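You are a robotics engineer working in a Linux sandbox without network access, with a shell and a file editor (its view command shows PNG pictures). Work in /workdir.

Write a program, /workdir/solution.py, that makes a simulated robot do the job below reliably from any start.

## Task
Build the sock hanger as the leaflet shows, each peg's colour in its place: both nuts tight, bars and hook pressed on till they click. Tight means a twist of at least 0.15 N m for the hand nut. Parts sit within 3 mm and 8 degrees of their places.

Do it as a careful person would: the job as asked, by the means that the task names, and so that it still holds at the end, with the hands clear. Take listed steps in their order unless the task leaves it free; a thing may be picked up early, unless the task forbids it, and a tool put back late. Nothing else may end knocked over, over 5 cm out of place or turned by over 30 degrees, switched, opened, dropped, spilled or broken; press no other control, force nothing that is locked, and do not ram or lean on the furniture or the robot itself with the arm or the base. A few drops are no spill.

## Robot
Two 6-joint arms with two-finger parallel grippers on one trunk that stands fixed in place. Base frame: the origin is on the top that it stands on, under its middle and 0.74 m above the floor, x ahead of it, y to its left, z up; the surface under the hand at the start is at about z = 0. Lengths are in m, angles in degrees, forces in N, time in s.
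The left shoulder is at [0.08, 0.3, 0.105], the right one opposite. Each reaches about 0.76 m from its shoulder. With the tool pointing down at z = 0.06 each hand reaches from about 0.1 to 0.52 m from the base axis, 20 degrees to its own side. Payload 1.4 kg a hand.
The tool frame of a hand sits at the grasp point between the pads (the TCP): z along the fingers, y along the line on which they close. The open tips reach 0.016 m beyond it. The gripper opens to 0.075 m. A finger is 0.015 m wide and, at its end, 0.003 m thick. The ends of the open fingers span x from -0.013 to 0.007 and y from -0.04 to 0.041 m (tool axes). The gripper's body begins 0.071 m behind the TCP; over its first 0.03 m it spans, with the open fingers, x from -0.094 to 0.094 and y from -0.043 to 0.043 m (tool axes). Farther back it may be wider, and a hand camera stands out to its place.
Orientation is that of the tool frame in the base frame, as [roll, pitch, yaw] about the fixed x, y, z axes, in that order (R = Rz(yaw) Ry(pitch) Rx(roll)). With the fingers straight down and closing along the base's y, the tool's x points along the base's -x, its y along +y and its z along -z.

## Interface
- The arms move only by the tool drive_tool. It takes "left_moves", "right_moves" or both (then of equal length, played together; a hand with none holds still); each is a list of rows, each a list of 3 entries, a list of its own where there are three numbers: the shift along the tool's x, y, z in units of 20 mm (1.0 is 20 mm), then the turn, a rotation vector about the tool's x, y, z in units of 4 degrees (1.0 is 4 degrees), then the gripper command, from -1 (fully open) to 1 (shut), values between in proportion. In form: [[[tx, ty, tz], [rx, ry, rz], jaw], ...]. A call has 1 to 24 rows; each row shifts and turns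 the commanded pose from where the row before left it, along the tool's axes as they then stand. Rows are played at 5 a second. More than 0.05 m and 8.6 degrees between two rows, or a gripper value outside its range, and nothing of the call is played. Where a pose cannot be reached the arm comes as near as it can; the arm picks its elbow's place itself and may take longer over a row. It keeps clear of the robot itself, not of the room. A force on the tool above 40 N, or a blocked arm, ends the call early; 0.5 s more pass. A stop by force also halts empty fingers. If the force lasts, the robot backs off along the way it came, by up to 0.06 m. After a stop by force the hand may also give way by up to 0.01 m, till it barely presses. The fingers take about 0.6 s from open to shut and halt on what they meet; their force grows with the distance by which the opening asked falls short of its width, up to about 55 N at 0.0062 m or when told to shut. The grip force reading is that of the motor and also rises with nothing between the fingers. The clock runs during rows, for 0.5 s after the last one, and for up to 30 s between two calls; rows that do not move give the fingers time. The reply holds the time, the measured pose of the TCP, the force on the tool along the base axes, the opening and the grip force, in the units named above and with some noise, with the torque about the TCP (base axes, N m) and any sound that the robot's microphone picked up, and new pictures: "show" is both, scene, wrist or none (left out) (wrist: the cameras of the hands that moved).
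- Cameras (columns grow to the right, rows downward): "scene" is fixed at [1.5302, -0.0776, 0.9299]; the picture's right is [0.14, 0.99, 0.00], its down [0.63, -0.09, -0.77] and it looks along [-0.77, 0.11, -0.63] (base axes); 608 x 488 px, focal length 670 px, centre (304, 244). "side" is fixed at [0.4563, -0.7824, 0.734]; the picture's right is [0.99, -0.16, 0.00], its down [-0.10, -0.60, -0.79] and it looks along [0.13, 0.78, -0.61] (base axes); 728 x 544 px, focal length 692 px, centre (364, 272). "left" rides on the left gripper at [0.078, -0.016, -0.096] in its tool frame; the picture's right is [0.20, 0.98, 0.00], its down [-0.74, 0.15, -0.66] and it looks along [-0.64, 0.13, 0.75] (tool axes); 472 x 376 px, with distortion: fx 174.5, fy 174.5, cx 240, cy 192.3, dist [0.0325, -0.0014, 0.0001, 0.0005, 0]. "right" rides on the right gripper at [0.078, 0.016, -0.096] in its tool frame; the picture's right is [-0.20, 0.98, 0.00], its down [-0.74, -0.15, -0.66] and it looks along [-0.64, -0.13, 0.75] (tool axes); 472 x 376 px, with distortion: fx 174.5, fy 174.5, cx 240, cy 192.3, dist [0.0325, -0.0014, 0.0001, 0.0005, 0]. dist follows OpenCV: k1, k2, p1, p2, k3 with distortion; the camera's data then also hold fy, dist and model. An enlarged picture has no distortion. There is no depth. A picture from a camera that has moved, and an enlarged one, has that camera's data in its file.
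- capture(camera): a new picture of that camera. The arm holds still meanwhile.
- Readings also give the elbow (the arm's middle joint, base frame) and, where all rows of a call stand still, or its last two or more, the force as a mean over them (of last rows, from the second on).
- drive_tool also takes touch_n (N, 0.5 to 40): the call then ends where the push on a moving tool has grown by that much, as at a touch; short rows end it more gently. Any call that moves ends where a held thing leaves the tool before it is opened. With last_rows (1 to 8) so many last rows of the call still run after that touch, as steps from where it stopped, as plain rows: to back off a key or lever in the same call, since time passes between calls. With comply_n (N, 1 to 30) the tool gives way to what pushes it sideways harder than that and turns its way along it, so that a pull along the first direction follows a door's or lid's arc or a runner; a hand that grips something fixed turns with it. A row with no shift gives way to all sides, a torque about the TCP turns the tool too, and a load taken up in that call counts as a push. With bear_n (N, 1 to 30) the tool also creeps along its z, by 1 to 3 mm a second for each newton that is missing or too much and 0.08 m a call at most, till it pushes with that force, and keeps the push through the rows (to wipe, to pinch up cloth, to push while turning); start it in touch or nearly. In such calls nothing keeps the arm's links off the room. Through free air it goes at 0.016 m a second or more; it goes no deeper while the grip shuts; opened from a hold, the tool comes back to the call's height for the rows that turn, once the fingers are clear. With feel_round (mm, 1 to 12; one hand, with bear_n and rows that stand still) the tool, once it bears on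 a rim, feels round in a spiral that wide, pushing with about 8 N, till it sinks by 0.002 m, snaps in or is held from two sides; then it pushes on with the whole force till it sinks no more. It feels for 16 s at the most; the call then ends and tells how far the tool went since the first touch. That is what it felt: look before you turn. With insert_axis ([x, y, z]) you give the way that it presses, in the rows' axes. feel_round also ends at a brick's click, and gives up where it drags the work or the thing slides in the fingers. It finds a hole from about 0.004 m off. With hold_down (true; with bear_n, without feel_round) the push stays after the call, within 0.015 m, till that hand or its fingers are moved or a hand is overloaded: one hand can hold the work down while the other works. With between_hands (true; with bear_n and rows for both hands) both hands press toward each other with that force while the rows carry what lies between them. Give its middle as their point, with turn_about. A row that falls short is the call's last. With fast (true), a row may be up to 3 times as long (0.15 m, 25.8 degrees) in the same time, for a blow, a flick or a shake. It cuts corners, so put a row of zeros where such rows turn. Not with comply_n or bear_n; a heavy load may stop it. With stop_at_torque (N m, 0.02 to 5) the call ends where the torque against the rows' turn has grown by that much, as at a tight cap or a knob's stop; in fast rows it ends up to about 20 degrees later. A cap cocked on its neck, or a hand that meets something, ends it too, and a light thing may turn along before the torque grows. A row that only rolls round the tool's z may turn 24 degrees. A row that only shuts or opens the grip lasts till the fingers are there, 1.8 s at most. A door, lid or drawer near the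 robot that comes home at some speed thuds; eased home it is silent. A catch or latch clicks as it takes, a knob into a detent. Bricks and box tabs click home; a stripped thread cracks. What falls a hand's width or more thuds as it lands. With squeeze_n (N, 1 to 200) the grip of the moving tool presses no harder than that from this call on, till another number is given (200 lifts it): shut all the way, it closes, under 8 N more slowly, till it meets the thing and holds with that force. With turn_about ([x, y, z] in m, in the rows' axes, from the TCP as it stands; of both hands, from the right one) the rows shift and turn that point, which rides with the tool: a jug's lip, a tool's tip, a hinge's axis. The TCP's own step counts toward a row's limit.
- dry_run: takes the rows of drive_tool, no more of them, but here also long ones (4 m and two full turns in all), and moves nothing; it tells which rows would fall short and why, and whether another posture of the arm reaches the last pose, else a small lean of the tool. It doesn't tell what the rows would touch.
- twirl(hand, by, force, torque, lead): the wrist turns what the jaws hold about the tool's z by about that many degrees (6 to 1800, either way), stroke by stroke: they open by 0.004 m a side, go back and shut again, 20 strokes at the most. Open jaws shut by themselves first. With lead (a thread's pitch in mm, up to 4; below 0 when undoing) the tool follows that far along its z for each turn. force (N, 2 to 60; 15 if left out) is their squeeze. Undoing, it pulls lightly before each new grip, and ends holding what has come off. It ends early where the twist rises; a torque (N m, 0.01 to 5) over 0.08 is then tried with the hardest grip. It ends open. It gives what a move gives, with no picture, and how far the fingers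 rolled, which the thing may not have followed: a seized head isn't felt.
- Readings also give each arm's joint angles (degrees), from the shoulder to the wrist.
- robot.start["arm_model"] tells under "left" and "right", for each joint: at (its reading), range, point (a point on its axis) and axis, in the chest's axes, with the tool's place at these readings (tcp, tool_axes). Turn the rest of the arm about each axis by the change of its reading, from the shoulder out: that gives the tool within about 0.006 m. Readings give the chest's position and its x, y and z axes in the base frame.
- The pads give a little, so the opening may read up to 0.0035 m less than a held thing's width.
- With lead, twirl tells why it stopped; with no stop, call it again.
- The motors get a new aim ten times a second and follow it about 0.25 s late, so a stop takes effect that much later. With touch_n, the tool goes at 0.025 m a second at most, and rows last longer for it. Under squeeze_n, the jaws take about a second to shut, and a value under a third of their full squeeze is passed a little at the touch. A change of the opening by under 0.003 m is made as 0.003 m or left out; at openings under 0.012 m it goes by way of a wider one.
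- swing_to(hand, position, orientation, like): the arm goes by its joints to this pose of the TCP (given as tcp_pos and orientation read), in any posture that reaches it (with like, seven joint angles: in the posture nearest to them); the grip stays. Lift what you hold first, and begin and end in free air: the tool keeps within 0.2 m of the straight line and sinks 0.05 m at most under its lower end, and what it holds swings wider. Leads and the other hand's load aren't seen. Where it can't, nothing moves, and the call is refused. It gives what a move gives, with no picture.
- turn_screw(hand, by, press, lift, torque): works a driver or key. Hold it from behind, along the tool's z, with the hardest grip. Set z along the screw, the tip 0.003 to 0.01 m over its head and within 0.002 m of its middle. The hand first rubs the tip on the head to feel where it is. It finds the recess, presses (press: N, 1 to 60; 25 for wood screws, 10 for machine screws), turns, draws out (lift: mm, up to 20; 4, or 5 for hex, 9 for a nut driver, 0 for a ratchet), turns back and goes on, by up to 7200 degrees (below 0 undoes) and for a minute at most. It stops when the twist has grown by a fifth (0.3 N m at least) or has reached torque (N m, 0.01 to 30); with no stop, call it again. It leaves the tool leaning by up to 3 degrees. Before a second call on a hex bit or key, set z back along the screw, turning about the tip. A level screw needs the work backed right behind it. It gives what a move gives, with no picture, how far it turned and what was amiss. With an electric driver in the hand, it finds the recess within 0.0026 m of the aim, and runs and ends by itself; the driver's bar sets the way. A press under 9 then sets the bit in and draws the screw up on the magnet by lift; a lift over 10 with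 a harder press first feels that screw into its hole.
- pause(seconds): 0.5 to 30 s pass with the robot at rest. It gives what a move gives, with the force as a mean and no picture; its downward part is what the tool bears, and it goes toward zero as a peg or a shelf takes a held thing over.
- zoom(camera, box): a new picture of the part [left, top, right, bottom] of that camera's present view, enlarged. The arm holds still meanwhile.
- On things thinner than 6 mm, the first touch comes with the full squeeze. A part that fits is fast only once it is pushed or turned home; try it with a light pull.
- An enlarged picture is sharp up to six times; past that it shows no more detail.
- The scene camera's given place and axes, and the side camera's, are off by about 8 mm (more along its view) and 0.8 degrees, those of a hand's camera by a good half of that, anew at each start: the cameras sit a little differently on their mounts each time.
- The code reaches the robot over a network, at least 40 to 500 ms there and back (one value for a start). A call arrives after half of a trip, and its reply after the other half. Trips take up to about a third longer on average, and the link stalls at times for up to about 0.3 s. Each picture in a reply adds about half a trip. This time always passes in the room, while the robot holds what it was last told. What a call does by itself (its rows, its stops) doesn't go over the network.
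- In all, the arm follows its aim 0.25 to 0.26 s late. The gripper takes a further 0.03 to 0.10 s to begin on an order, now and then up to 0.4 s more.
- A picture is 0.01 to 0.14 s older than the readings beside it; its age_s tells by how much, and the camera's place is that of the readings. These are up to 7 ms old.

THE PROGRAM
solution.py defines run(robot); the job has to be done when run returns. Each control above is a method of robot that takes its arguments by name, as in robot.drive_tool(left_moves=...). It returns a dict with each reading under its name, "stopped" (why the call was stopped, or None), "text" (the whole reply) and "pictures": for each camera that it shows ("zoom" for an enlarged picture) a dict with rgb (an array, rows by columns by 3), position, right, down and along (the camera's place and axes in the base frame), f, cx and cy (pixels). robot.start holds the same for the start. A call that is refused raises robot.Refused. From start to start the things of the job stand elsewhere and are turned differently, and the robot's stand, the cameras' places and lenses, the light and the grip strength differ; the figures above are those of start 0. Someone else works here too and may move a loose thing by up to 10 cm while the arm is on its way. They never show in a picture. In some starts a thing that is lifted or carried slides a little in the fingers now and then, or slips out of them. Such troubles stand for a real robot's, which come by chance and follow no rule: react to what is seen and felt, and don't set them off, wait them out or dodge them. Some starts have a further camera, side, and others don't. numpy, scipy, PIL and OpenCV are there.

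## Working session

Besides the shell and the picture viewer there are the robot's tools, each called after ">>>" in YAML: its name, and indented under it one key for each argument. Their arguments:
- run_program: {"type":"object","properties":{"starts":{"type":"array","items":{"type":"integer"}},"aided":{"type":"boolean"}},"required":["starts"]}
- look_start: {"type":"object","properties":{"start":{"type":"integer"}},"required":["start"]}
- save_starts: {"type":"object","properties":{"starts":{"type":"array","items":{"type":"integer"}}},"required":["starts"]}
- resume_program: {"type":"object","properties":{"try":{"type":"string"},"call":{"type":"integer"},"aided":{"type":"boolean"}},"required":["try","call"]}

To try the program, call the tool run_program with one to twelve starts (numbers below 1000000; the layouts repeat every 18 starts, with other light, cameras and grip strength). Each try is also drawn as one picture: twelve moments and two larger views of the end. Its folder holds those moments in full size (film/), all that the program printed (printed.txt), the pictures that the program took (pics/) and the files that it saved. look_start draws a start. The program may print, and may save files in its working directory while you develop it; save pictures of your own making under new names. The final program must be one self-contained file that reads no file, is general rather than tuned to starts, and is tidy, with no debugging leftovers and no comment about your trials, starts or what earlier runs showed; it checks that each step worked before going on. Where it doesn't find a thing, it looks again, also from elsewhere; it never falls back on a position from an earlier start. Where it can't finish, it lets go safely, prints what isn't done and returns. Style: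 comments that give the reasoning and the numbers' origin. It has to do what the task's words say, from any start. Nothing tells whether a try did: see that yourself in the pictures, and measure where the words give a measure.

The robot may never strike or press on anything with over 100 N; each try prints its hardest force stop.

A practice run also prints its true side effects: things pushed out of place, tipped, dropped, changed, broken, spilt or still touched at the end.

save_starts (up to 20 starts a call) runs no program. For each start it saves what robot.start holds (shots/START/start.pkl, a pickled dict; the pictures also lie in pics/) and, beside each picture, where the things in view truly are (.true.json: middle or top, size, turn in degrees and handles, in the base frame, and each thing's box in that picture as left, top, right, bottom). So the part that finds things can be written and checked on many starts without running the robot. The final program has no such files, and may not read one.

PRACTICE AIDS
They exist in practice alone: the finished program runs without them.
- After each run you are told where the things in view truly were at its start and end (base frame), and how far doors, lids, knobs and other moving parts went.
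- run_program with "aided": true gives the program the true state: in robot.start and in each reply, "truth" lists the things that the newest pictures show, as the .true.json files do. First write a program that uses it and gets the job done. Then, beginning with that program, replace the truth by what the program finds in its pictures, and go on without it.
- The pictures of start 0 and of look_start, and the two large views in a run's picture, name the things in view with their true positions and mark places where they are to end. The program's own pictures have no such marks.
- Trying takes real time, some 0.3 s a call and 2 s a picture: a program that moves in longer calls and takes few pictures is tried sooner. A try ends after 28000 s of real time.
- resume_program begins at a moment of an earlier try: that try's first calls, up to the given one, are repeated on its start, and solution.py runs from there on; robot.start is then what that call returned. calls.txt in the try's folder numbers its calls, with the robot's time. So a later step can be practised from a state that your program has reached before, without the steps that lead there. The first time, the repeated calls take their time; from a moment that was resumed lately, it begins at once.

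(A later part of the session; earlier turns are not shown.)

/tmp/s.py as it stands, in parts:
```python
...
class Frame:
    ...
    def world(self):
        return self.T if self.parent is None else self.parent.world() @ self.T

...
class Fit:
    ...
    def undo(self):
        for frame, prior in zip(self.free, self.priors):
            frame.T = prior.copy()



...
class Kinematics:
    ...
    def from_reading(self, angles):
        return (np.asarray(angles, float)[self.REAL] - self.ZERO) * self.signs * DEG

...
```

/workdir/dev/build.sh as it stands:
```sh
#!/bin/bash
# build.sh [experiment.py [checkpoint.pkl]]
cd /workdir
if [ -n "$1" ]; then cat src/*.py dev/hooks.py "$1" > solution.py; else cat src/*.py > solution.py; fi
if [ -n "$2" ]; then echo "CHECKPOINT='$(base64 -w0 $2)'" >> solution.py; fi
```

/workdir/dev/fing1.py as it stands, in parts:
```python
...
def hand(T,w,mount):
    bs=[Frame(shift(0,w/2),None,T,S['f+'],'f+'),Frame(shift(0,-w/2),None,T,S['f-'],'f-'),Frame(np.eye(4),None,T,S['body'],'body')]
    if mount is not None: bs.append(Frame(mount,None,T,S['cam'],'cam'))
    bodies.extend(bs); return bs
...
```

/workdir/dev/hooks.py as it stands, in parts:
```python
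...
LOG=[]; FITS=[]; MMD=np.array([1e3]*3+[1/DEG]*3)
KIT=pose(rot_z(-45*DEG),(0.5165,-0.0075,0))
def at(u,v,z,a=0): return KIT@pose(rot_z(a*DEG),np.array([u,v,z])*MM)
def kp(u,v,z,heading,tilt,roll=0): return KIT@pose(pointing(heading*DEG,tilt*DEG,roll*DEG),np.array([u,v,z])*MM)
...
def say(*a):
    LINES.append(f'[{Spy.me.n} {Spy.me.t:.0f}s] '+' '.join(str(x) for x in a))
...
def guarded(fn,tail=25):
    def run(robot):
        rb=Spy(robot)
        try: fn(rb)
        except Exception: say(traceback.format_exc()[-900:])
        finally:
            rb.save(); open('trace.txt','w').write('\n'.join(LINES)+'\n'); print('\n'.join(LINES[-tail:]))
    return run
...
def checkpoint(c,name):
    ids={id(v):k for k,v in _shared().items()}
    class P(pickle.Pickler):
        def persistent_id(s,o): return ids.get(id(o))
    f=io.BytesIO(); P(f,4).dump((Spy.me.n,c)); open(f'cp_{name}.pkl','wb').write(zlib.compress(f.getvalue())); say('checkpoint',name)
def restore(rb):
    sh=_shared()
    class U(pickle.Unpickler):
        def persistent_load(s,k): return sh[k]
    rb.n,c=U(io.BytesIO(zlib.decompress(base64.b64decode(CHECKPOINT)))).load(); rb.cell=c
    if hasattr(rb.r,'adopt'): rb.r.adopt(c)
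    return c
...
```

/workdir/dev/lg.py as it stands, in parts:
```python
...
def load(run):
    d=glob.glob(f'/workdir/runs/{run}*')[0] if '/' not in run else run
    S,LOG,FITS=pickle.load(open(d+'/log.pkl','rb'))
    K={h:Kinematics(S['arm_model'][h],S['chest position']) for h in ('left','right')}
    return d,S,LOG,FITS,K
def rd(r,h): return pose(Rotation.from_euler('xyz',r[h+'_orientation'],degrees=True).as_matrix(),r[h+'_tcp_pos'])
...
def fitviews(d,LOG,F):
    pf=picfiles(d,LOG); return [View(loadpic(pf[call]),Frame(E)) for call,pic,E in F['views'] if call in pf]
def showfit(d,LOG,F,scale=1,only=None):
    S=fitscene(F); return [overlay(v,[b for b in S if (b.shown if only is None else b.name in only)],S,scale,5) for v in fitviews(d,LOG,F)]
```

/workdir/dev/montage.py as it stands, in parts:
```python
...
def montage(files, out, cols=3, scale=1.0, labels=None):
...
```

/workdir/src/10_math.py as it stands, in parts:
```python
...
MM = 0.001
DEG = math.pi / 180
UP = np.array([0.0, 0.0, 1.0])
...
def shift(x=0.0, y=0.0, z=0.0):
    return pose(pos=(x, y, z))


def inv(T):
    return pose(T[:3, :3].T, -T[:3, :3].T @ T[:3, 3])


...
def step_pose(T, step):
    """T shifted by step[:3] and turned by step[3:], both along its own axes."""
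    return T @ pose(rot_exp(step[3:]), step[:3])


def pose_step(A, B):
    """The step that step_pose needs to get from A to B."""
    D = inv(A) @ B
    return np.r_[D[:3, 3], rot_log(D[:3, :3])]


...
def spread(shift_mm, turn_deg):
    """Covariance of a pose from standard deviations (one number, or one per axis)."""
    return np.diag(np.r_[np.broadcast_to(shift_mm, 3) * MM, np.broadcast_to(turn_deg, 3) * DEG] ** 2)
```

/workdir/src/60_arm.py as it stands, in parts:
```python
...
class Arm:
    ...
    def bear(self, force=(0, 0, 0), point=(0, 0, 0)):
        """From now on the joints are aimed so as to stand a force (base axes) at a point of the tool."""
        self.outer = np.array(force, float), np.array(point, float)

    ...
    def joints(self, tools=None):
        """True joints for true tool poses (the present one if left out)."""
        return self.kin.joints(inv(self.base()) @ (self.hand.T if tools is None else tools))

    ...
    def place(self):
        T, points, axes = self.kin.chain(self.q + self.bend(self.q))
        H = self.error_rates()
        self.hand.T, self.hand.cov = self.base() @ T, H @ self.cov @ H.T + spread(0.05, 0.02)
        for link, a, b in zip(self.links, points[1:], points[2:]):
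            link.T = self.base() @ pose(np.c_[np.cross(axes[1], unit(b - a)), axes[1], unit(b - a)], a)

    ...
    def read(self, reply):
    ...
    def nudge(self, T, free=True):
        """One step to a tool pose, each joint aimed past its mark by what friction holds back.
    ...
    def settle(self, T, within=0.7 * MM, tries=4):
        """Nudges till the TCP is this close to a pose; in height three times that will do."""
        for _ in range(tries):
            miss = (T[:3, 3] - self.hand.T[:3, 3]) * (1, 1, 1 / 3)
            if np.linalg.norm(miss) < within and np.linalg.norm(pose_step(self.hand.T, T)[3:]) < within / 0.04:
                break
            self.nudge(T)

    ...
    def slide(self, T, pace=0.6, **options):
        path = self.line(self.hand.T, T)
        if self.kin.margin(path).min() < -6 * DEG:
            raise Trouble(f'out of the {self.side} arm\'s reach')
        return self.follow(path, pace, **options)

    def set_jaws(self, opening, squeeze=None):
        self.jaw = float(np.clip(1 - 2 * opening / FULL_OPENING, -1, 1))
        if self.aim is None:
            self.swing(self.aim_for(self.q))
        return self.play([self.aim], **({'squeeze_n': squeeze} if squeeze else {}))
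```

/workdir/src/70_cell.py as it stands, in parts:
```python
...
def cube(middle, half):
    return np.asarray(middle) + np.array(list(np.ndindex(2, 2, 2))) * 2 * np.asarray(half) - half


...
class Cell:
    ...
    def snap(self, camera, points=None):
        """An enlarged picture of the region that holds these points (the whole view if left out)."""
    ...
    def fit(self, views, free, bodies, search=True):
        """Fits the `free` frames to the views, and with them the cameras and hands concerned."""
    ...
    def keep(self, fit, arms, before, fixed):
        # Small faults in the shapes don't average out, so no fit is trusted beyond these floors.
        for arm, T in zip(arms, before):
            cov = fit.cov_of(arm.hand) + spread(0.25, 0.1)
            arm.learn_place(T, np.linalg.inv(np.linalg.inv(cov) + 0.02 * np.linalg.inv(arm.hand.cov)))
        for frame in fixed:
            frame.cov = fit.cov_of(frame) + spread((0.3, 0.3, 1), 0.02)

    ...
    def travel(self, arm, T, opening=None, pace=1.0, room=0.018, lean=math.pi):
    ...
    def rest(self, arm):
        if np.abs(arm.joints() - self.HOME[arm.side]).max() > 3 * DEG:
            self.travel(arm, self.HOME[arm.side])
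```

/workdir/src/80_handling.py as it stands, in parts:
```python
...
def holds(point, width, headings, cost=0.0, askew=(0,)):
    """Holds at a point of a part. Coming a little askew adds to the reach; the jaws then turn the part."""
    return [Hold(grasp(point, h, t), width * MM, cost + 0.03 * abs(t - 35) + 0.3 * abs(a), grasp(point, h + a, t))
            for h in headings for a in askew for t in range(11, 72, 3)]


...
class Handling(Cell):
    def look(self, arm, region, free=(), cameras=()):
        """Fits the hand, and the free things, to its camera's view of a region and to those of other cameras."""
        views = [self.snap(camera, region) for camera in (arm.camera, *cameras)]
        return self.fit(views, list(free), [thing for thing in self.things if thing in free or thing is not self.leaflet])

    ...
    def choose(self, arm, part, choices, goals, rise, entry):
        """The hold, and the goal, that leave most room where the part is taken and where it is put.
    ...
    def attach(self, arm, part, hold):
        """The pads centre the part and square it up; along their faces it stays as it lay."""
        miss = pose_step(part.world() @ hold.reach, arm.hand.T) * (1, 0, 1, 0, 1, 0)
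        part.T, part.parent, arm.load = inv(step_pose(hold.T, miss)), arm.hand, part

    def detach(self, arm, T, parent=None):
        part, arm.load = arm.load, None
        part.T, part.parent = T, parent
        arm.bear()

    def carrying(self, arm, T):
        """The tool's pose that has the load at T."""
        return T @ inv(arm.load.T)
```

View /workdir/runs/014_start2/film.png

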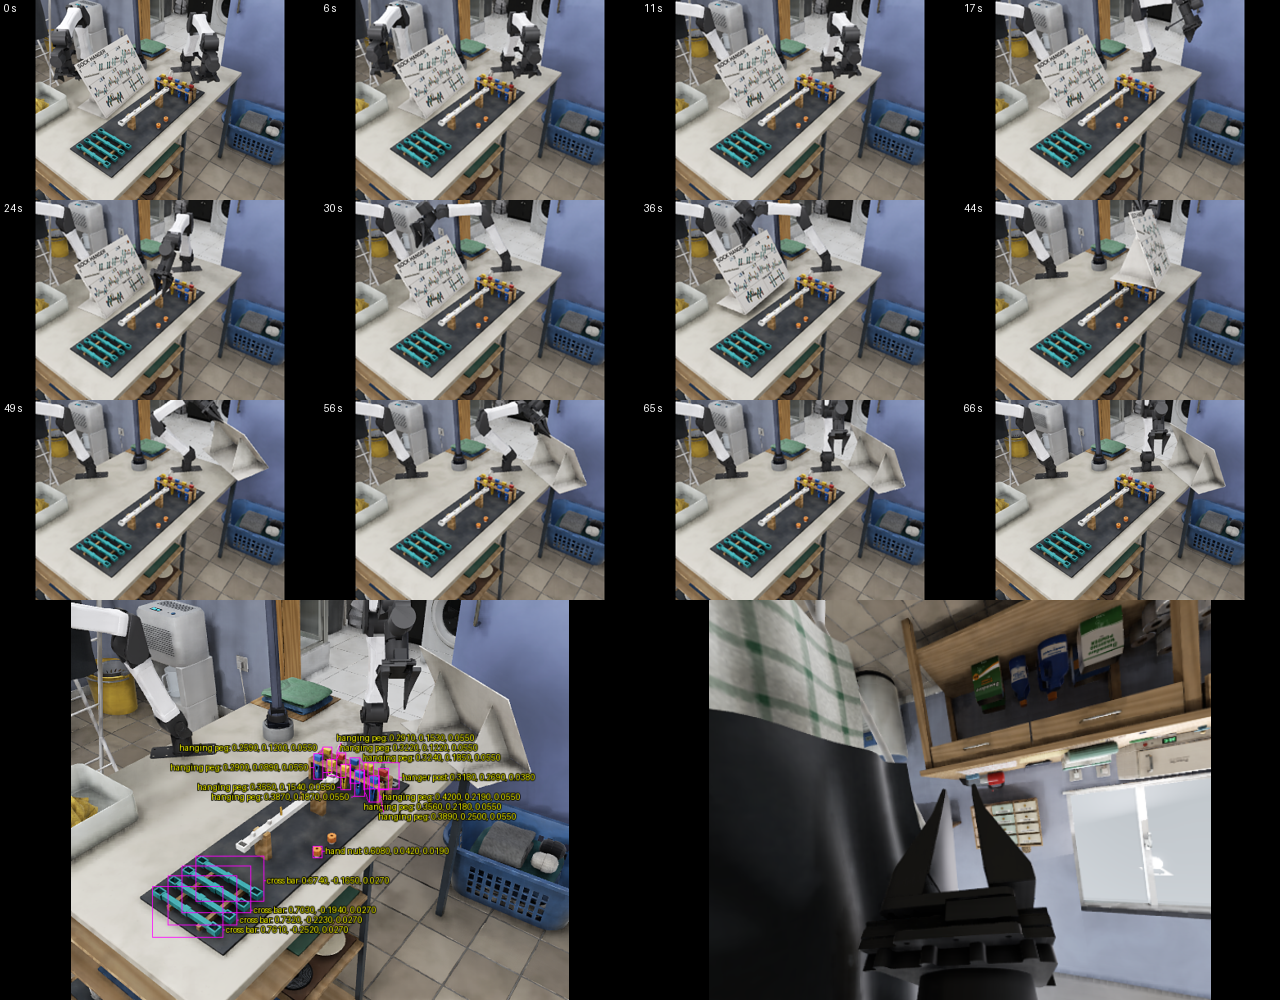

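```bash
cd /workdir && cat >> dev/hooks.py <<'E'
def names(c,n): return [t for t in c.things if t.name==n]
def truth(rb,name):
    for e in LOG[::-1]:
        if 'truth' in e[3]: return [t for t in e[3]['truth'] if name in str(t.get('name'))]
E
cat > dev/e11.py <<'E'
def main(rb):
    c=restore(rb); L,R=c.arms; refs=[b for b in c.things if b is not c.leaflet]
    for T in (kp(0,-150,220,80,40),kp(150,-60,150,70,50)):
        c.travel(R,T,.031); c.fit([c.snap(R.camera)],[],refs).keep()
    checkpoint(c,'r0')
    bar=names(c,'bar')[0]; goal=c.spine.world()@shift(.08)
    m,hold,goal=c.choose(R,bar,holds(np.array([0,0,2.5]),17,(90,-90)),[goal],.015,.03); say('hold',m,math.degrees(math.acos(-hold.T[2,2])))
    c.travel(R,bar.T@hold.hover,hold.opening)
    bar.cov=spread((2,2,.5),(.3,.3,1.5)); c.look(R,cube(bar.T[:3,3],.07),[bar]).keep(); T0=bar.T.copy()
    R.slide(shift(z=.005)@T0@hold.reach); R.settle(T0@hold.reach,1*MM,3); say('at',(T0@hold.reach-R.hand.T)[:3,3]*1e3)
    c.look(R,cube(bar.T[:3,3],.07)).keep(); say('at',(T0@hold.reach-R.hand.T)[:3,3]*1e3)
    R.set_jaws(0); say('width',R.width,R.force); c.attach(R,bar,hold)
    R.slide(shift(z=.02)@R.hand.T)
    def see(cams=(),keep=True,h=.06):
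        bar.cov=spread(1.5,1.5); c.spine.cov=spread((1,.3,.3),(.3,.1,.1)); before=bar.T
        f=c.look(R,cube(bar.world()[:3,3],h),[bar,c.spine],cams)
        say('  bar-goal',pose_step(c.spine.world()@shift(.08),bar.world())*MMD,'in hand',pose_step(inv(hold.T),bar.T)*MMD,'spine',pose_step(at(0,0,88),c.spine.T)*MMD)
        if keep: f.keep()
        else: f.undo()
    def G(z): return c.carrying(R,c.spine.world()@shift(.08,0,z*MM))
    def rep(s): say(s,pose_step(c.spine.world()@shift(.08),bar.world())*MMD,R.force,'w',R.width)
    see()
    c.travel(R,G(30)); see(c.fixed[:1]); R.nudge(G(22)); rep('22'); R.nudge(G(15)); rep('15'); see(c.fixed[:1])
    checkpoint(c,'above')
    for k in range(4):
        R.nudge(G(1),False); rep('peck'); z=pose_step(goal,bar.world())[2]; see(keep=False)
        if z<.007: break
        R.nudge(G(15)); rep('up'); see()
    else: return
    checkpoint(c,'on')
    for F in (4,8,12,16,20,24,28,16,8,0):
        R.bear(F*UP,bar.T[:3,3]); r=R.nudge(G(0),False); rep('F%d'%F); say('   aim',(R.aim-R.q)/DEG if R.aim is not None else None); see(keep=False)
        if r['stopped']: break
    R.bear(); R.nudge(G(0),False)
    R.set_jaws(hold.opening); c.detach(R,shift(.08),c.spine); R.slide(bar.world()@hold.hover); see(c.fixed)
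run=guarded(main,70)
E
dev/build.sh dev/e11.py runs/014_start2/cp_parked.pkl && python3 dev/mock.py 2 | tail -5; tail -3 runs/014_start2/calls.txt
```

```text
[87 33s] fit 17 1.00/200 right:0.0,0.0 bar:0.0,0.0(1.00/200) spine:0.0,0.0(1.00/200) cpu0.0
[87 33s]   bar-goal [ 0.12  0.09  0.25  0.01 -0.01 -0.04] in hand [ 0.    0.07  0.24  0.02 -0.   -0.  ] spine [0. 0. 0. 0. 0. 0.]
[93 37s] fit 18 1.00/200 right:0.0,0.0 cam:0.0,0.0 cam:0.0,0.0 bar:0.0,0.0(1.00/200) spine:0.0,0.0(1.00/200) cpu0.3
[93 37s]   bar-goal [0. 0. 0. 0. 0. 0.] in hand [ -0.   -61.77 -40.71 -99.52  99.52  43.27] spine [0. 0. 0. 0. 0. 0.]
mock ok: calls 47 pictures 23 time 37 cpu 1.4
44 65.2 s drive_tool
45 65.4 s zoom
46 65.6 s zoom
```

>>> resume_program:
  try: "014_start2"
  call: 46

```text
start 2: the program ran to its end; ended at 66 s after 0 calls; force stops 0; side effects: none; picture: runs/015_start2/film.png
truly, at the start (base frame, m): hanging peg middle [0.387, 0.187, 0.055], turned 135.0 degrees; hanging peg middle [0.29, 0.089, 0.055], turned 135.0 degrees; hanging peg middle [0.324, 0.185, 0.055], turned 135.0 degrees; hanging peg middle [0.42, 0.219, 0.055], turned 135.0 degrees; hanging peg middle [0.322, 0.122, 0.055], turned 135.0 degrees; hanging peg middle [0.356, 0.218, 0.055], turned 135.0 degrees; hanging peg middle [0.259, 0.12, 0.055], turned 135.0 degrees; hanging peg middle [0.355, 0.154, 0.055], turned 135.0 degrees; hanging peg middle [0.389, 0.25, 0.055], turned 135.0 degrees; hanging peg middle [0.291, 0.153, 0.055], turned 135.0 degrees; hanger post middle [0.318, 0.269, 0.038], turned -135.0 degrees; cross bar middle [0.761, -0.252, 0.027], turned 135.0 degrees; cross bar middle [0.732, -0.223, 0.027], turned 135.0 degrees; cross bar middle [0.703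, -0.194, 0.027], turned 135.0 degrees; cross bar middle [0.674, -0.165, 0.027], turned 135.0 degrees; hand nut middle [0.608, 0.042, 0.019], turned 135.0 degrees
truly, at the end (base frame, m): hanging peg middle [0.387, 0.187, 0.055], turned 135.0 degrees; hanging peg middle [0.29, 0.089, 0.055], turned 135.0 degrees; hanging peg middle [0.324, 0.185, 0.055], turned 135.0 degrees; hanging peg middle [0.42, 0.219, 0.055], turned 135.0 degrees; hanging peg middle [0.322, 0.122, 0.055], turned 135.0 degrees; hanging peg middle [0.356, 0.218, 0.055], turned 135.0 degrees; hanging peg middle [0.259, 0.12, 0.055], turned 135.0 degrees; hanging peg middle [0.355, 0.154, 0.055], turned 135.0 degrees; hanging peg middle [0.389, 0.25, 0.055], turned 135.0 degrees; hanging peg middle [0.291, 0.153, 0.055], turned 135.0 degrees; hanger post middle [0.318, 0.269, 0.038], turned -135.0 degrees; cross bar middle [0.761, -0.252, 0.027], turned 135.0 degrees; cross bar middle [0.732, -0.223, 0.027], turned 135.0 degrees; cross bar middle [0.703, -0.194, 0.027], turned 135.0 degrees; cross bar middle [0.674, -0.165, 0.027], turned 135.0 degrees; hand nut middle [0.608, 0.042, 0.019], turned 135.0 degrees
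[46 66s] Traceback (most recent call last):
  File "solution.py", line 1290, in run
    try: fn(rb)
         ~~^^^^
  File "solution.py", line 1351, in main
    c=restore(rb); L,R=c.arms; refs=[b for b in c.things if b is not c.leaflet]
  File "solution.py", line 1343, in restore
    if hasattr(rb.r,'adopt'): rb.r.adopt(c)
                              ~~~~~~~~~~^^^
TypeError: Robot.__getattr__.<locals>.call() takes 0 positional arguments but 1 was given
```

```bash
cd /workdir && sed -i "s/if hasattr(rb.r,'adopt')/if type(rb.r).__name__=='Mock'/" dev/hooks.py && dev/build.sh dev/e11.py runs/014_start2/cp_parked.pkl
```

```text
(no output)
```

>>> resume_program:
  try: "014_start2"
  call: 46

```text
start 2: the program ran to its end; ended at 106 s after 49 calls; force stops 0; side effects: none; picture: runs/016_start2/film.png
truly, at the start (base frame, m): hanging peg middle [0.387, 0.187, 0.055], turned 135.0 degrees; hanging peg middle [0.29, 0.089, 0.055], turned 135.0 degrees; hanging peg middle [0.324, 0.185, 0.055], turned 135.0 degrees; hanging peg middle [0.42, 0.219, 0.055], turned 135.0 degrees; hanging peg middle [0.322, 0.122, 0.055], turned 135.0 degrees; hanging peg middle [0.356, 0.218, 0.055], turned 135.0 degrees; hanging peg middle [0.259, 0.12, 0.055], turned 135.0 degrees; hanging peg middle [0.355, 0.154, 0.055], turned 135.0 degrees; hanging peg middle [0.389, 0.25, 0.055], turned 135.0 degrees; hanging peg middle [0.291, 0.153, 0.055], turned 135.0 degrees; hanger post middle [0.318, 0.269, 0.038], turned -135.0 degrees; cross bar middle [0.761, -0.252, 0.027], turned 135.0 degrees; cross bar middle [0.732, -0.223, 0.027], turned 135.0 degrees; cross bar middle [0.703, -0.194, 0.027], turned 135.0 degrees; cross bar middle [0.674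, -0.165, 0.027], turned 135.0 degrees; hand nut middle [0.608, 0.042, 0.019], turned 135.0 degrees
truly, at the end (base frame, m): hanging peg middle [0.387, 0.187, 0.055], turned 135.0 degrees; hanging peg middle [0.289, 0.09, 0.055], turned 135.0 degrees; hanging peg middle [0.324, 0.185, 0.055], turned 135.0 degrees; hanging peg middle [0.419, 0.219, 0.055], turned 134.0 degrees; hanging peg middle [0.322, 0.121, 0.055], turned 135.0 degrees; hanging peg middle [0.356, 0.218, 0.055], turned 135.0 degrees; hanging peg middle [0.258, 0.121, 0.055], turned 135.0 degrees; hanging peg middle [0.355, 0.154, 0.055], turned 135.0 degrees; hanging peg middle [0.388, 0.25, 0.055], turned 135.0 degrees; hanging peg middle [0.291, 0.152, 0.055], turned 135.0 degrees; hanger post middle [0.318, 0.268, 0.038], turned -135.0 degrees; cross bar middle [0.76, -0.252, 0.027], turned 135.0 degrees; cross bar middle [0.731, -0.223, 0.027], turned 135.0 degrees; cross bar middle [0.702, -0.194, 0.027], turned 135.0 degrees; cross bar middle [0.572, -0.064, 0.096], turned 135.0 degrees; hand nut middle [0.607, 0.041, 0.019], turned 135.0 degrees
8 -4.14 -0.4  -0.47 -0.42] [ 1.3  1.9 14.8] w 0.0152
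[78 95s]    aim [-0.22  6.12  5.02 16.03  2.89 -0.56]
[79 95s] fit 12 0.67/312 right:6.4,0.5 bar:1.0,1.2(0.83/24) spine:2.1,0.1(0.45/135) cpu0.1
[79 95s]   bar-goal [  1.55  -1.65 -11.76   0.49  -0.51  -0.29] in hand [ 0.98  2.72  5.24  1.73 -0.1  -0.36] spine [-1.6   0.34  0.83 -0.18 -0.11  0.02]
[80 97s] F24 [ 1.51  0.16 -5.33 -0.53 -0.4  -0.48] [ 3.2  2.3 19.6] w 0.0152
[80 97s]    aim [-0.24  7.63  5.87 18.87  3.65  0.12]
[81 97s] fit 13 0.65/314 right:5.9,0.5 bar:1.9,1.0(0.76/25) spine:2.0,0.1(0.43/138) cpu0.1
[81 97s]   bar-goal [  2.08  -1.97 -12.42   0.01  -0.56  -0.68] in hand [ 1.65  2.56  4.53  1.27 -0.15 -0.79] spine [-1.52  0.36  0.74 -0.18 -0.1   0.02]
[82 98s] F28 [ 1.78  1.01 -7.23 -0.57 -0.4  -0.41] [ 3.8  2.  22.2] w 0.0152
[82 98s]    aim [-0.25  8.81  7.02 21.72  4.49 -0.27]
[83 98s] fit 14 0.53/303 right:15.2,3.9 bar:1.8,1.5(0.88/25) spine:1.6,0.1(0.50/123) cpu0.1
[83 98s]   bar-goal [-1.25 -8.    1.34 -3.45 -0.01 -0.86] in hand [ 2.01  2.72  5.17  1.72 -0.13 -1.07] spine [-0.89 -0.28 -0.71 -0.09  0.11 -0.03]
[84 99s] F16 [ 0.99 -0.32 -5.31 -0.66 -0.07 -0.53] [-0.3  0.4 12.5] w 0.0152
[84 99s]    aim [-0.2   4.58  3.33 11.8   2.2   0.03]
[85 99s] fit 15 0.68/313 right:5.6,0.4 bar:1.8,1.5(0.88/24) spine:2.1,0.1(0.46/136) cpu0.1
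[85 99s]   bar-goal [  2.56  -1.73 -11.73   0.46  -0.36  -1.  ] in hand [ 2.02  2.71  5.16  1.71 -0.12 -1.09] spine [-1.58  0.39  0.88 -0.2  -0.11  0.02]
[86 100s] F8 [-0.94 -0.46 -4.93 -0.64  0.12 -0.03] [-3.4 -0.7  2. ] w 0.0152
[86 100s]    aim [-0.06  1.61  1.11  5.67  1.04 -0.48]
[87 100s] fit 16 0.62/309 right:4.2,0.4 bar:1.0,1.4(0.88/24) spine:2.1,0.1(0.35/136) cpu0.1
[87 100s]   bar-goal [  1.71  -1.04 -10.83   0.97  -0.38  -0.13] in hand [ 1.2   2.77  5.39  1.86 -0.01 -0.54] spine [-1.37  0.47  1.27 -0.25 -0.07  0.01]
[88 102s] F0 [-1.49 -1.02 -0.65 -0.33  0.34 -0.24] [-4.5 -2.3 -1.5] w 0.0152
[88 102s]    aim [-0.03 -0.97 -1.12 -0.83 -0.4  -0.03]
[89 102s] fit 17 0.87/300 right:1.1,0.4 bar:1.8,1.3(0.91/23) spine:1.2,0.2(0.86/125) cpu0.1
[89 102s]   bar-goal [ 1.44  0.21  0.47  0.29 -0.16 -0.8 ] in hand [ 1.93  2.83  5.11  1.66  0.03 -0.97] spine [-0.06 -0.11 -0.95  0.11  0.05  0.01]
[95 105s] fit 18 0.95/1358 right:2.5,0.3 cam:1.2,0.1 cam:2.9,0.1 bar:1.0,0.3(0.94/359) spine:0.8,0.2(0.96/426) cpu0.2
[95 105s]   bar-goal [-0.11  0.2   0.96  0.02  0.31  0.03] in hand [ -0.2  -60.99 -41.28 -99.69  99.75  43.03] spine [-0.33  0.56  0.1   0.06 -0.01 -0.12]
```

```bash
cd /workdir && head -48 runs/016_start2/trace.txt; python3 - <<'E'
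exec(open('/workdir/dev/lg.py').read())
d,S,LOG,FITS,K=load('016')
for e in LOG:
    if e[1]!='zoom':
        ex=[l for l in e[3]['text'].split('\n') if not l.startswith(('left','right','chest','time'))]
        if ex: print(e[0],ex)
ims=[showfit(d,LOG,FITS[k])[0] for k in (2,4,5,6,7,12)]
montage(ims,'view/a.png',3,1)
E
```

```text
[48 70s] fit 0 0.76/408 right:11.1,2.4 cpu0.2
[50 73s] fit 1 0.84/368 right:2.3,0.8 cpu0.1
[50 73s] checkpoint r0
[50 73s] hold 3.6777241185608927 47.000000000000014
[52 76s] fit 2 0.92/334 right:2.2,0.3 bar:0.6,0.3(0.92/61) cpu0.1
[56 80s] at [0.77 1.3  3.74]
[57 80s] fit 3 0.87/220 right:1.7,0.1 cpu0.1
[57 80s] at [0.09 2.42 5.89]
[58 81s] width 0.0152 [ 5.5  0.6 -0.6]
[60 83s] fit 4 0.87/236 right:1.1,0.2 bar:2.6,1.7(0.79/24) spine:0.4,0.0(0.88/43) cpu0.1
[60 83s]   bar-goal [146.6   -0.81 -52.44  -1.22   0.39  -1.23] in hand [ 2.14  1.09  4.2  -0.77  0.13 -1.12] spine [-0.35 -0.01  0.15  0.02 -0.01  0.  ]
[63 86s] fit 5 0.94/839 right:1.8,0.2 cam:2.2,0.1 bar:2.8,1.6(0.87/127) spine:0.7,0.1(0.94/345) cpu0.1
[63 86s]   bar-goal [-1.47  2.15 28.45  1.01 -0.02  0.73] in hand [ 0.54  2.43  6.09  0.58  0.2  -0.25] spine [ 0.29  0.2   0.02 -0.08  0.02  0.  ]
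[64 87s] 22 [-0.86 -0.59 19.93 -0.38  0.28  0.1 ] [0.1 0.4 1.1] w 0.0152
[65 88s] 15 [-0.76 -0.62 15.33 -0.28  0.23  0.14] [4.6 1.9 0.3] w 0.0152
[67 88s] fit 6 0.93/844 right:1.1,0.1 cam:0.5,0.0 bar:0.1,0.2(0.86/129) spine:0.1,0.1(0.92/346) cpu0.1
[67 88s]   bar-goal [-0.93 -0.75 13.79 -0.25  0.45  0.12] in hand [ 0.45  2.49  6.04  0.58  0.37 -0.28] spine [ 0.36  0.25  0.12 -0.13 -0.    0.01]
[67 88s] checkpoint above
[68 90s] peck [-0.2   0.92  2.14  0.22  0.05  0.15] [-5.  -1.5 -0.2] w 0.0152
[69 90s] fit 7 0.87/302 right:1.2,0.1 bar:0.3,0.6(0.87/23) spine:0.9,0.2(0.82/121) cpu0.1
[69 90s]   bar-goal [-0.32  1.36  2.6   0.18 -0.07  0.71] in hand [0.31 2.7  5.92 0.64 0.33 0.34] spine [1.28 0.21 0.09 0.05 0.01 0.  ]
[69 90s] checkpoint on
[70 91s] F4 [ 1.57 -0.52 -1.56 -0.06  0.2  -0.35] [-2.   0.7  1.8] w 0.0152
[70 91s]    aim [0.08 1.37 1.07 3.46 1.02 0.11]
[71 91s] fit 8 0.84/303 right:3.1,1.0 bar:1.5,0.4(0.88/25) spine:1.8,0.4(0.82/122) cpu0.1
[71 91s]   bar-goal [ 1.76 -1.47  0.73 -1.49  0.19 -0.51] in hand [ 1.86  2.63  5.56  0.43  0.18 -0.62] spine [-0.38 -0.3  -1.45  0.21  0.07 -0.01]
[72 92s] F8 [-0.28 -0.02 -3.32 -0.56 -0.46 -0.22] [2.2 2.3 2.9] w 0.0152
[72 92s]    aim [-0.03  1.79  1.69  6.91  0.98 -0.39]
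[73 92s] fit 9 0.59/304 right:2.9,1.1 bar:3.2,1.5(0.84/25) spine:2.3,0.2(0.18/125) cpu0.1
[73 92s]   bar-goal [ 2.34 -2.89 -5.23 -2.99 -0.35 -0.99] in hand [ 2.03  1.61  3.45 -0.74  0.24 -0.91] spine [-1.77 -0.01 -0.8   0.08  0.04  0.01]
[74 93s] F12 [ 0.96 -0.44 -5.39 -0.77 -0.2  -0.36] [1.2 1.5 6.7] w 0.0152
[74 93s]    aim [-0.22  3.01  2.95  9.81  1.38  0.3 ]
[75 93s] fit 10 0.64/308 right:4.5,0.5 bar:1.0,1.0(0.91/23) spine:1.0,0.1(0.38/136) cpu0.1
[75 93s]   bar-goal [  0.81  -0.13 -11.12   0.56  -0.64  -0.42] in hand [ 1.31  2.64  5.5   1.42 -0.05 -0.56] spine [-0.14  0.44  0.98 -0.2  -0.09  0.02]
[76 94s] F16 [ 1.36 -0.44 -5.05 -0.57 -0.22 -0.58] [ 4.1  3.6 13.5] w 0.0152
[76 94s]    aim [-0.2   4.71  4.28 13.15  2.09  0.07]
[77 94s] fit 11 0.67/308 right:5.4,0.4 bar:1.8,1.4(0.92/24) spine:1.8,0.1(0.42/136) cpu0.1
[77 94s]   bar-goal [  2.31  -1.36 -11.77   0.57  -0.55  -0.94] in hand [ 2.01  2.71  5.13  1.68 -0.13 -1.05] spine [-1.26  0.39  0.85 -0.18 -0.11  0.02]
[78 95s] F20 [ 1.87  0.68 -4.14 -0.4  -0.47 -0.42] [ 1.3  1.9 14.8] w 0.0152
[78 95s]    aim [-0.22  6.12  5.02 16.03  2.89 -0.56]
[79 95s] fit 12 0.67/312 right:6.4,0.5 bar:1.0,1.2(0.83/24) spine:2.1,0.1(0.45/135) cpu0.1
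[79 95s]   bar-goal [  1.55  -1.65 -11.76   0.49  -0.51  -0.29] in hand [ 0.98  2.72  5.24  1.73 -0.1  -0.36] spine [-1.6   0.34  0.83 -0.18 -0.11  0.02]
[80 97s] F24 [ 1.51  0.16 -5.33 -0.53 -0.4  -0.48] [ 3.2  2.3 19.6] w 0.0152
[80 97s]    aim [-0.24  7.63  5.87 18.87  3.65  0.12]
[81 97s] fit 13 0.65/314 right:5.9,0.5 bar:1.9,1.0(0.76/25) spine:2.0,0.1(0.43/138) cpu0.1
[81 97s]   bar-goal [  2.08  -1.97 -12.42   0.01  -0.56  -0.68] in hand [ 1.65  2.56  4.53  1.27 -0.15 -0.79] spine [-1.52  0.36  0.74 -0.18 -0.1   0.02]
[82 98s] F28 [ 1.78  1.01 -7.23 -0.57 -0.4  -0.41] [ 3.8  2.  22.2] w 0.0152
[82 98s]    aim [-0.25  8.81  7.02 21.72  4.49 -0.27]
```

View /workdir/view/a.png

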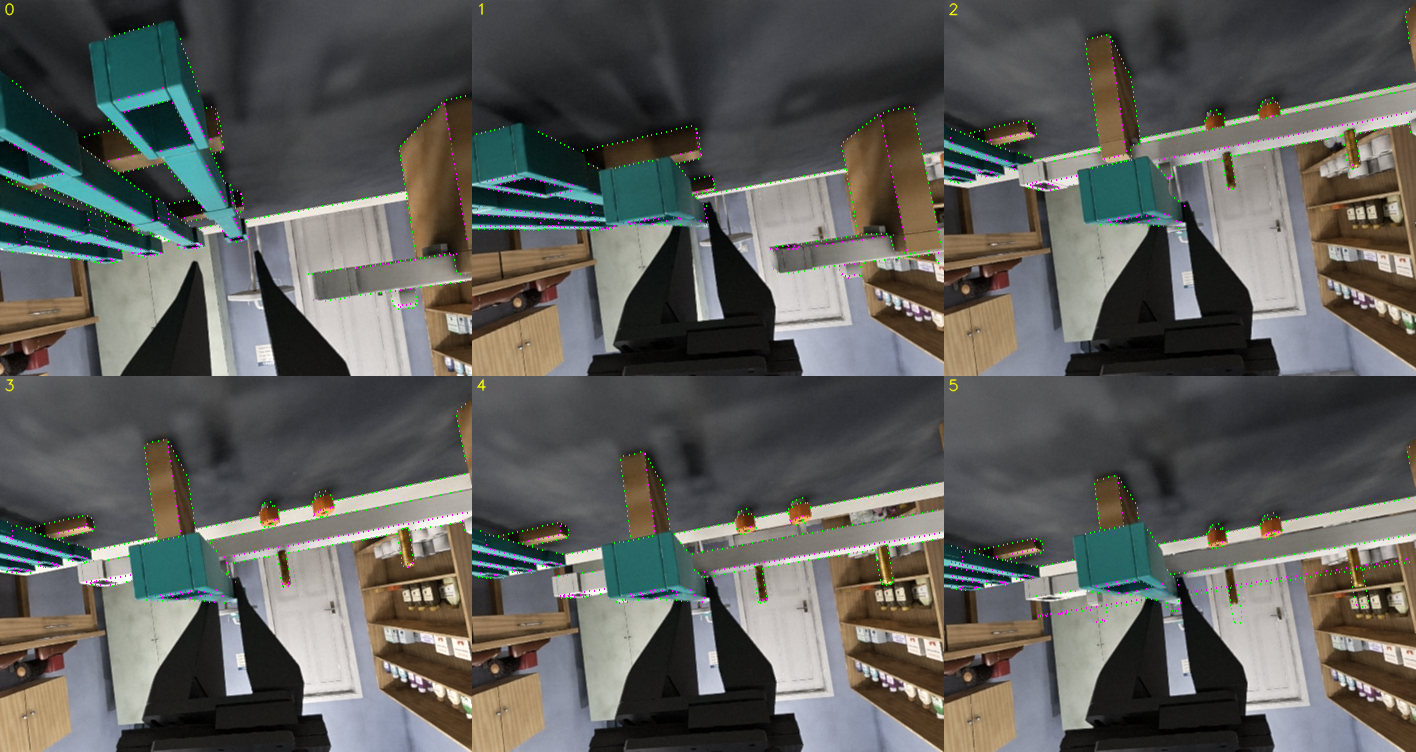

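```bash
cd /workdir && ls runs/016_start2/film runs/016_start2/pics | head -50 | tr '\n' ' '; python3 - <<'E'
exec(open('/workdir/dev/lg.py').read())
d,S,LOG,FITS,K=load('016')
ims=[cv2.resize(fitviews(d,LOG,FITS[k])[0].rgb[::-1,::-1,::-1][130:310,0:400],None,fx=1.8,fy=1.8,interpolation=cv2.INTER_CUBIC) for k in (7,9,10,14,16,17)]
montage(ims,'view/a.png',2,1)
E
```

```text
runs/016_start2/film: 00_65s.png 01_73s.png 02_73s.png 03_78s.png 04_86s.png 05_86s.png 06_91s.png 07_91s.png 08_97s.png 09_103s.png 10_103s.png 11_106s.png  runs/016_start2/pics: 058_zoom.json 058_zoom.png 060_zoom.json 060_zoom.png 063_zoom.json 063_zoom.png 065_zoom.json 065_zoom.png 071_zoom.json 071_zoom.png 074_zoom.json 074_zoom.png 077_zoom.json 077_zoom.png 078_zoom.json 078_zoom.png 081_zoom.json 081_zoom.png 082_zoom.json 082_zoom.png 084_zoom.json 084_zoom.png 086_zoom.json 086_zoom.png 089_zoom.json 089_zoom.png 091_zoom.json 091_zoom.png 093_zoom.json 093_zoom.png 095_zoom.json 095_zoom.png 098_zoom.json 098_zoom.png 100_zoom.json 
```

View /workdir/view/a.png

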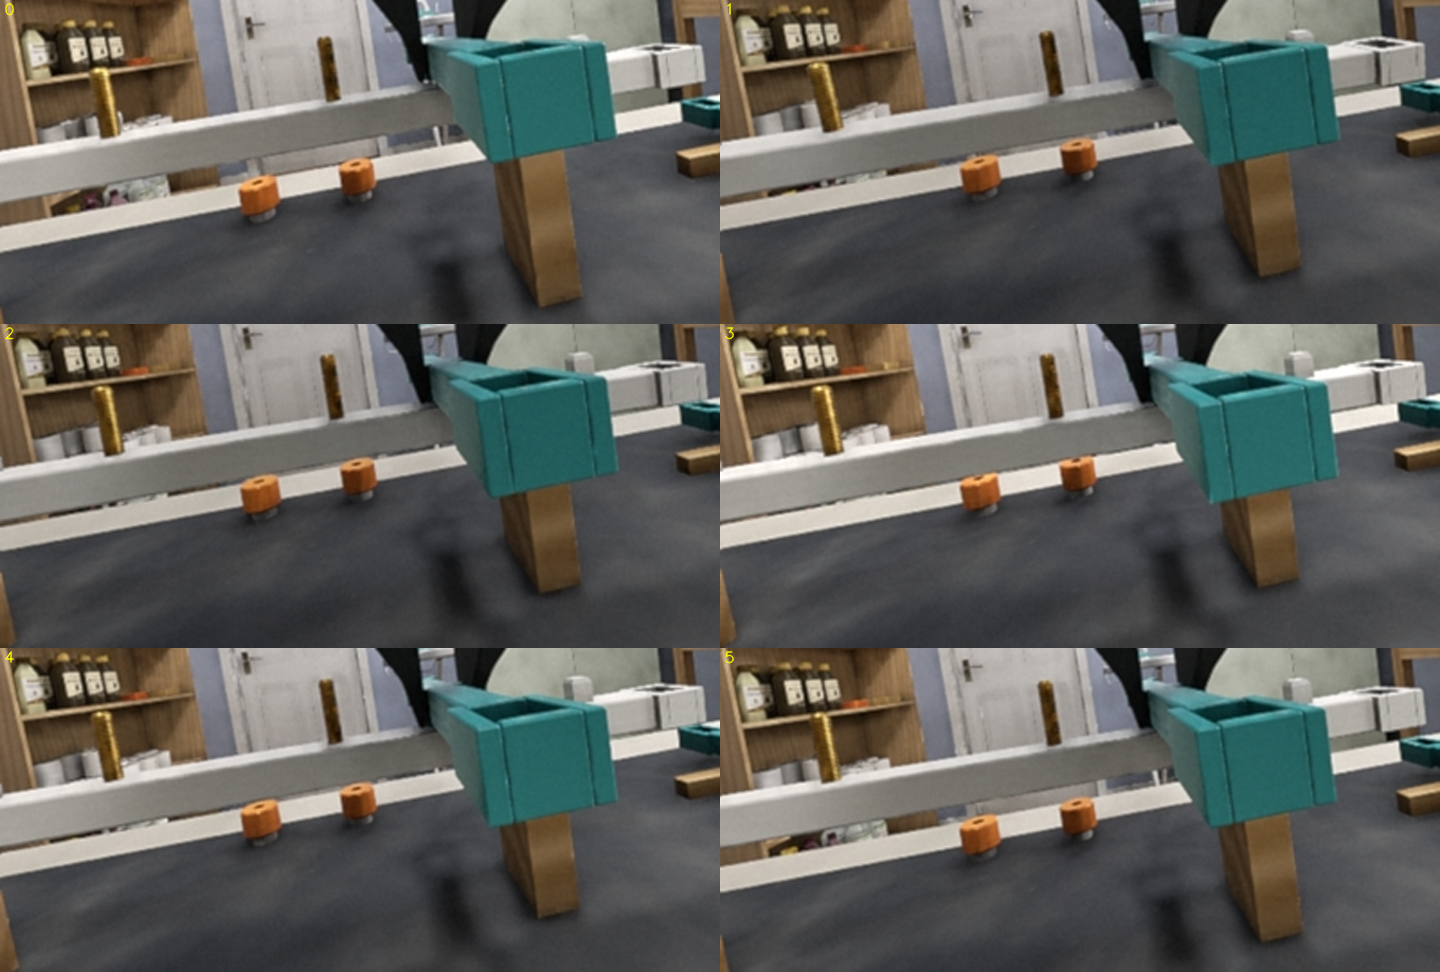

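```bash
cd /workdir && cat >> dev/lg.py <<'E'
def moves(LOG,K,h,lo=0,hi=1e9):
    prev=None
    for n,name,kw,r,note in LOG:
        if name=='zoom' or h+'_tcp_pos' not in r: continue
        T=rd(r,h); q=K[h].joints(T)
        if lo<=n<=hi and (kw.get('hand')==h or h+'_moves' in kw):
            s=f"{n} {name[:5]} q{q/DEG} kit{(inv(KIT)@T)[:3,3]*1e3}"
            if name=='swing_to':
                a=K[h].from_reading(kw['like']); s+=f" aim-prev{(a-prev)/DEG if prev is not None else ''} aim-q{(a-q)/DEG}"
            print(s,r[h+'_wrist_force'])
        prev=q
E
python3 - <<'E'
exec(open('/workdir/dev/lg.py').read())
d,S,LOG,FITS,K=load('016')
moves(LOG,K,'right',51,70)
print(LOG[-8][3]['text'][-600:])
E
```

```text
51 drive q[  5.73  57.92  39.58  41.85 -28.96 -28.44] kit[224.93 -14.35  73.3 ] [0.6, 0.8, 1.4]
53 drive q[  6.    59.25  43.85  37.   -28.94 -28.34] kit[223.73 -11.17  41.9 ] [-6.9, -0.8, 0.6]
54 swing q[  5.78  60.79  42.5   36.97 -28.8  -28.36] kit[228.04 -10.39  34.4 ] aim-prev[-0.24  1.7  -0.6  -0.94  0.34  0.09] aim-q[-0.01  0.16  0.75 -0.91  0.2   0.12] [5.0, 0.2, -0.1]
55 swing q[  5.99  60.31  43.73  36.02 -28.89 -27.99] kit[225.35  -9.26  33.6 ] aim-prev[ 0.46 -1.55  1.18 -1.03 -0.36  0.53] aim-q[ 0.25 -1.07 -0.05 -0.07 -0.27  0.15] [4.2, 0.0, -0.8]
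56 swing q[  5.84  59.98  43.59  36.65 -28.74 -28.1 ] kit[226.34 -11.38  36.5 ] aim-prev[-0.18 -1.36 -0.48  0.99  0.27 -0.7 ] aim-q[-0.03 -1.03 -0.33  0.36  0.12 -0.59] [8.2, 1.1, -1.2]
58 drive q[  5.79  60.09  43.38  36.83 -28.86 -28.16] kit[226.49 -11.53  36.5 ] [5.5, 0.6, -0.6]
59 drive q[  5.85  60.32  39.23  40.89 -28.89 -28.12] kit[225.5  -11.67  52.5 ] [-7.1, -0.4, -1.0]
61 drive q[ 19.69  33.91  69.22  32.33 -20.55 -17.75] kit[ 79.41  -9.12 130.4 ] [-4.2, -0.6, -1.7]
64 swing q[ 19.8   34.57  69.36  32.81 -19.79 -17.53] kit[ 79.62 -11.03 121.8 ] aim-prev[0.17 1.44 0.27 0.85 1.05 0.59] aim-q[0.07 0.78 0.13 0.36 0.29 0.36] [0.1, 0.4, 1.1]
65 swing q[ 19.77  34.49  70.57  31.57 -19.81 -17.58] kit[ 79.83 -11.1  117.2 ] aim-prev[ 0.06 -1.15  1.69 -2.34  0.34 -0.04] aim-q[ 0.09 -1.08  0.47 -1.09  0.36  0.02] [4.6, 1.9, 0.3]
68 swing q[ 19.78  34.56  73.54  27.93 -19.64 -17.73] kit[ 81.11  -9.69 105.  ] aim-prev[ 0.28  0.93  3.23 -4.11  0.61 -0.55] aim-q[ 0.28  0.87  0.27 -0.48  0.44 -0.39] [-5.0, -1.5, -0.2]
70 swing q[ 19.59  34.76  74.23  27.82 -19.38 -17.48] kit[ 82.31 -12.59  98.6 ] aim-prev[-0.1   1.57  1.76  3.35  1.28  0.37] aim-q[0.08 1.37 1.07 3.46 1.02 0.11] [-2.0, 0.7, 1.8]
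0, -2.1]
left_wrist_torque: [0.0, -0.04, -0.03]
left_grip_width: 0.0444
left_grasp_force: 0.1
left_joint angles: [6.2, -12.7, 0.0, 86.5, 63.6, 91.5, -0.8]
left_elbow: [0.0222, 0.3042, 0.3633]
right_tcp_pos: [0.5649, -0.0724, 0.102]
right_orientation: [178.0, 46.7, -135.9]
right_wrist_force: [-4.5, -2.3, -1.5]
right_wrist_torque: [0.0, -0.08, 0.03]
right_grip_width: 0.0152
right_grasp_force: 49.8
right_joint angles: [19.9, 34.5, 0.0, 74.0, 28.0, 70.7, -17.3]
right_elbow: [0.219, -0.2419, 0.3228]
chest position: [-0.0, -0.0, 0.1051]
chest axes: [[1.0, 0.0, 0.0], [0.0, 1.0, 0.0], [0.0, 0.0, 1.0]]
```

```bash
cd /workdir && cat > dev/e12.py <<'E'
def main(rb):
    c=restore(rb); L,R=c.arms; refs=[b for b in c.things if b is not c.leaflet]; rng=np.random.default_rng(3)
    for arm,P in ((R,kp(80,-10,150,85,45)),(L,kp(-135,60,150,5,38))):
        c.travel(arm,P,.03); c.fit([c.snap(arm.camera)],[],refs).keep(); arm.nudge(P); c.fit([c.snap(arm.camera)],[],refs).keep()
        for k in range(20):
            rb.note['phase']='rand'
            arm.nudge(step_pose(P,rng.normal(size=6)*np.r_[[3*MM]*3,[.8*DEG]*3]))
            arm.hand.cov=arm.hand.cov+spread(2,.5); f=c.fit([c.snap(arm.camera,cube(P[:3,3]-.05*UP,.07))],[],refs); f.undo(); arm.place()
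        rb.note['phase']='x'; c.rest(arm)
run=guarded(main,4)
E
dev/build.sh dev/e12.py runs/016_start2/cp_r0.pkl && python3 dev/mock.py 2 | tail -2; head -8 runs/016_start2/calls.txt;  sed -n 45,52p runs/016_start2/calls.txt
```

```text
[139 60s] fit 43 1.00/200 left:0.0,0.0 cpu0.0
mock ok: calls 90 pictures 44 time 62 cpu 2.0
1 1.7 s swing_to
2 3.2 s drive_tool
3 4.0 s swing_to
4 5.5 s drive_tool
5 9.0 s drive_tool
6 9.9 s drive_tool
7 10.1 s zoom
8 11.5 s drive_tool
45 65.4 s zoom
46 65.6 s zoom
47 70.2 s drive_tool
48 70.3 s zoom
49 72.7 s drive_tool
50 73.0 s zoom
51 75.9 s drive_tool
52 76.0 s zoom
```

>>> resume_program:
  try: "016_start2"
  call: 50

```text
start 2: the program ran to its end; ended at 135 s after 90 calls; force stops 0; side effects: none; picture: runs/017_start2/film.png
truly, at the start (base frame, m): hanging peg middle [0.387, 0.187, 0.055], turned 135.0 degrees; hanging peg middle [0.29, 0.089, 0.055], turned 135.0 degrees; hanging peg middle [0.324, 0.185, 0.055], turned 135.0 degrees; hanging peg middle [0.42, 0.219, 0.055], turned 135.0 degrees; hanging peg middle [0.322, 0.122, 0.055], turned 135.0 degrees; hanging peg middle [0.356, 0.218, 0.055], turned 135.0 degrees; hanging peg middle [0.259, 0.12, 0.055], turned 135.0 degrees; hanging peg middle [0.355, 0.154, 0.055], turned 135.0 degrees; hanging peg middle [0.389, 0.25, 0.055], turned 135.0 degrees; hanging peg middle [0.291, 0.153, 0.055], turned 135.0 degrees; hanger post middle [0.318, 0.269, 0.038], turned -135.0 degrees; cross bar middle [0.761, -0.252, 0.027], turned 135.0 degrees; cross bar middle [0.732, -0.223, 0.027], turned 135.0 degrees; cross bar middle [0.703, -0.194, 0.027], turned 135.0 degrees; cross bar middle [0.674, -0.165, 0.027], turned 135.0 degrees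; hand nut middle [0.608, 0.042, 0.019], turned 135.0 degrees
truly, at the end (base frame, m): hanging peg middle [0.387, 0.187, 0.055], turned 135.0 degrees; hanging peg middle [0.29, 0.089, 0.055], turned 135.0 degrees; hanging peg middle [0.324, 0.185, 0.055], turned 135.0 degrees; hanging peg middle [0.42, 0.219, 0.055], turned 135.0 degrees; hanging peg middle [0.322, 0.122, 0.055], turned 135.0 degrees; hanging peg middle [0.356, 0.218, 0.055], turned 135.0 degrees; hanging peg middle [0.259, 0.12, 0.055], turned 135.0 degrees; hanging peg middle [0.355, 0.154, 0.055], turned 135.0 degrees; hanging peg middle [0.389, 0.25, 0.055], turned 135.0 degrees; hanging peg middle [0.291, 0.153, 0.055], turned 135.0 degrees; hanger post middle [0.318, 0.269, 0.038], turned -135.0 degrees; cross bar middle [0.761, -0.252, 0.027], turned 135.0 degrees; cross bar middle [0.732, -0.223, 0.027], turned 135.0 degrees; cross bar middle [0.703, -0.194, 0.027], turned 135.0 degrees; cross bar middle [0.674, -0.165, 0.027], turned 135.0 degrees; hand nut middle [0.608, 0.042, 0.019], turned 135.0 degrees
[133 129s] fit 40 0.86/338 left:1.7,0.3 cpu0.1
[135 130s] fit 41 0.84/338 left:1.1,0.2 cpu0.1
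[137 131s] fit 42 0.86/352 left:0.8,0.2 cpu0.1
[139 132s] fit 43 0.86/332 left:1.3,0.2 cpu0.1
```

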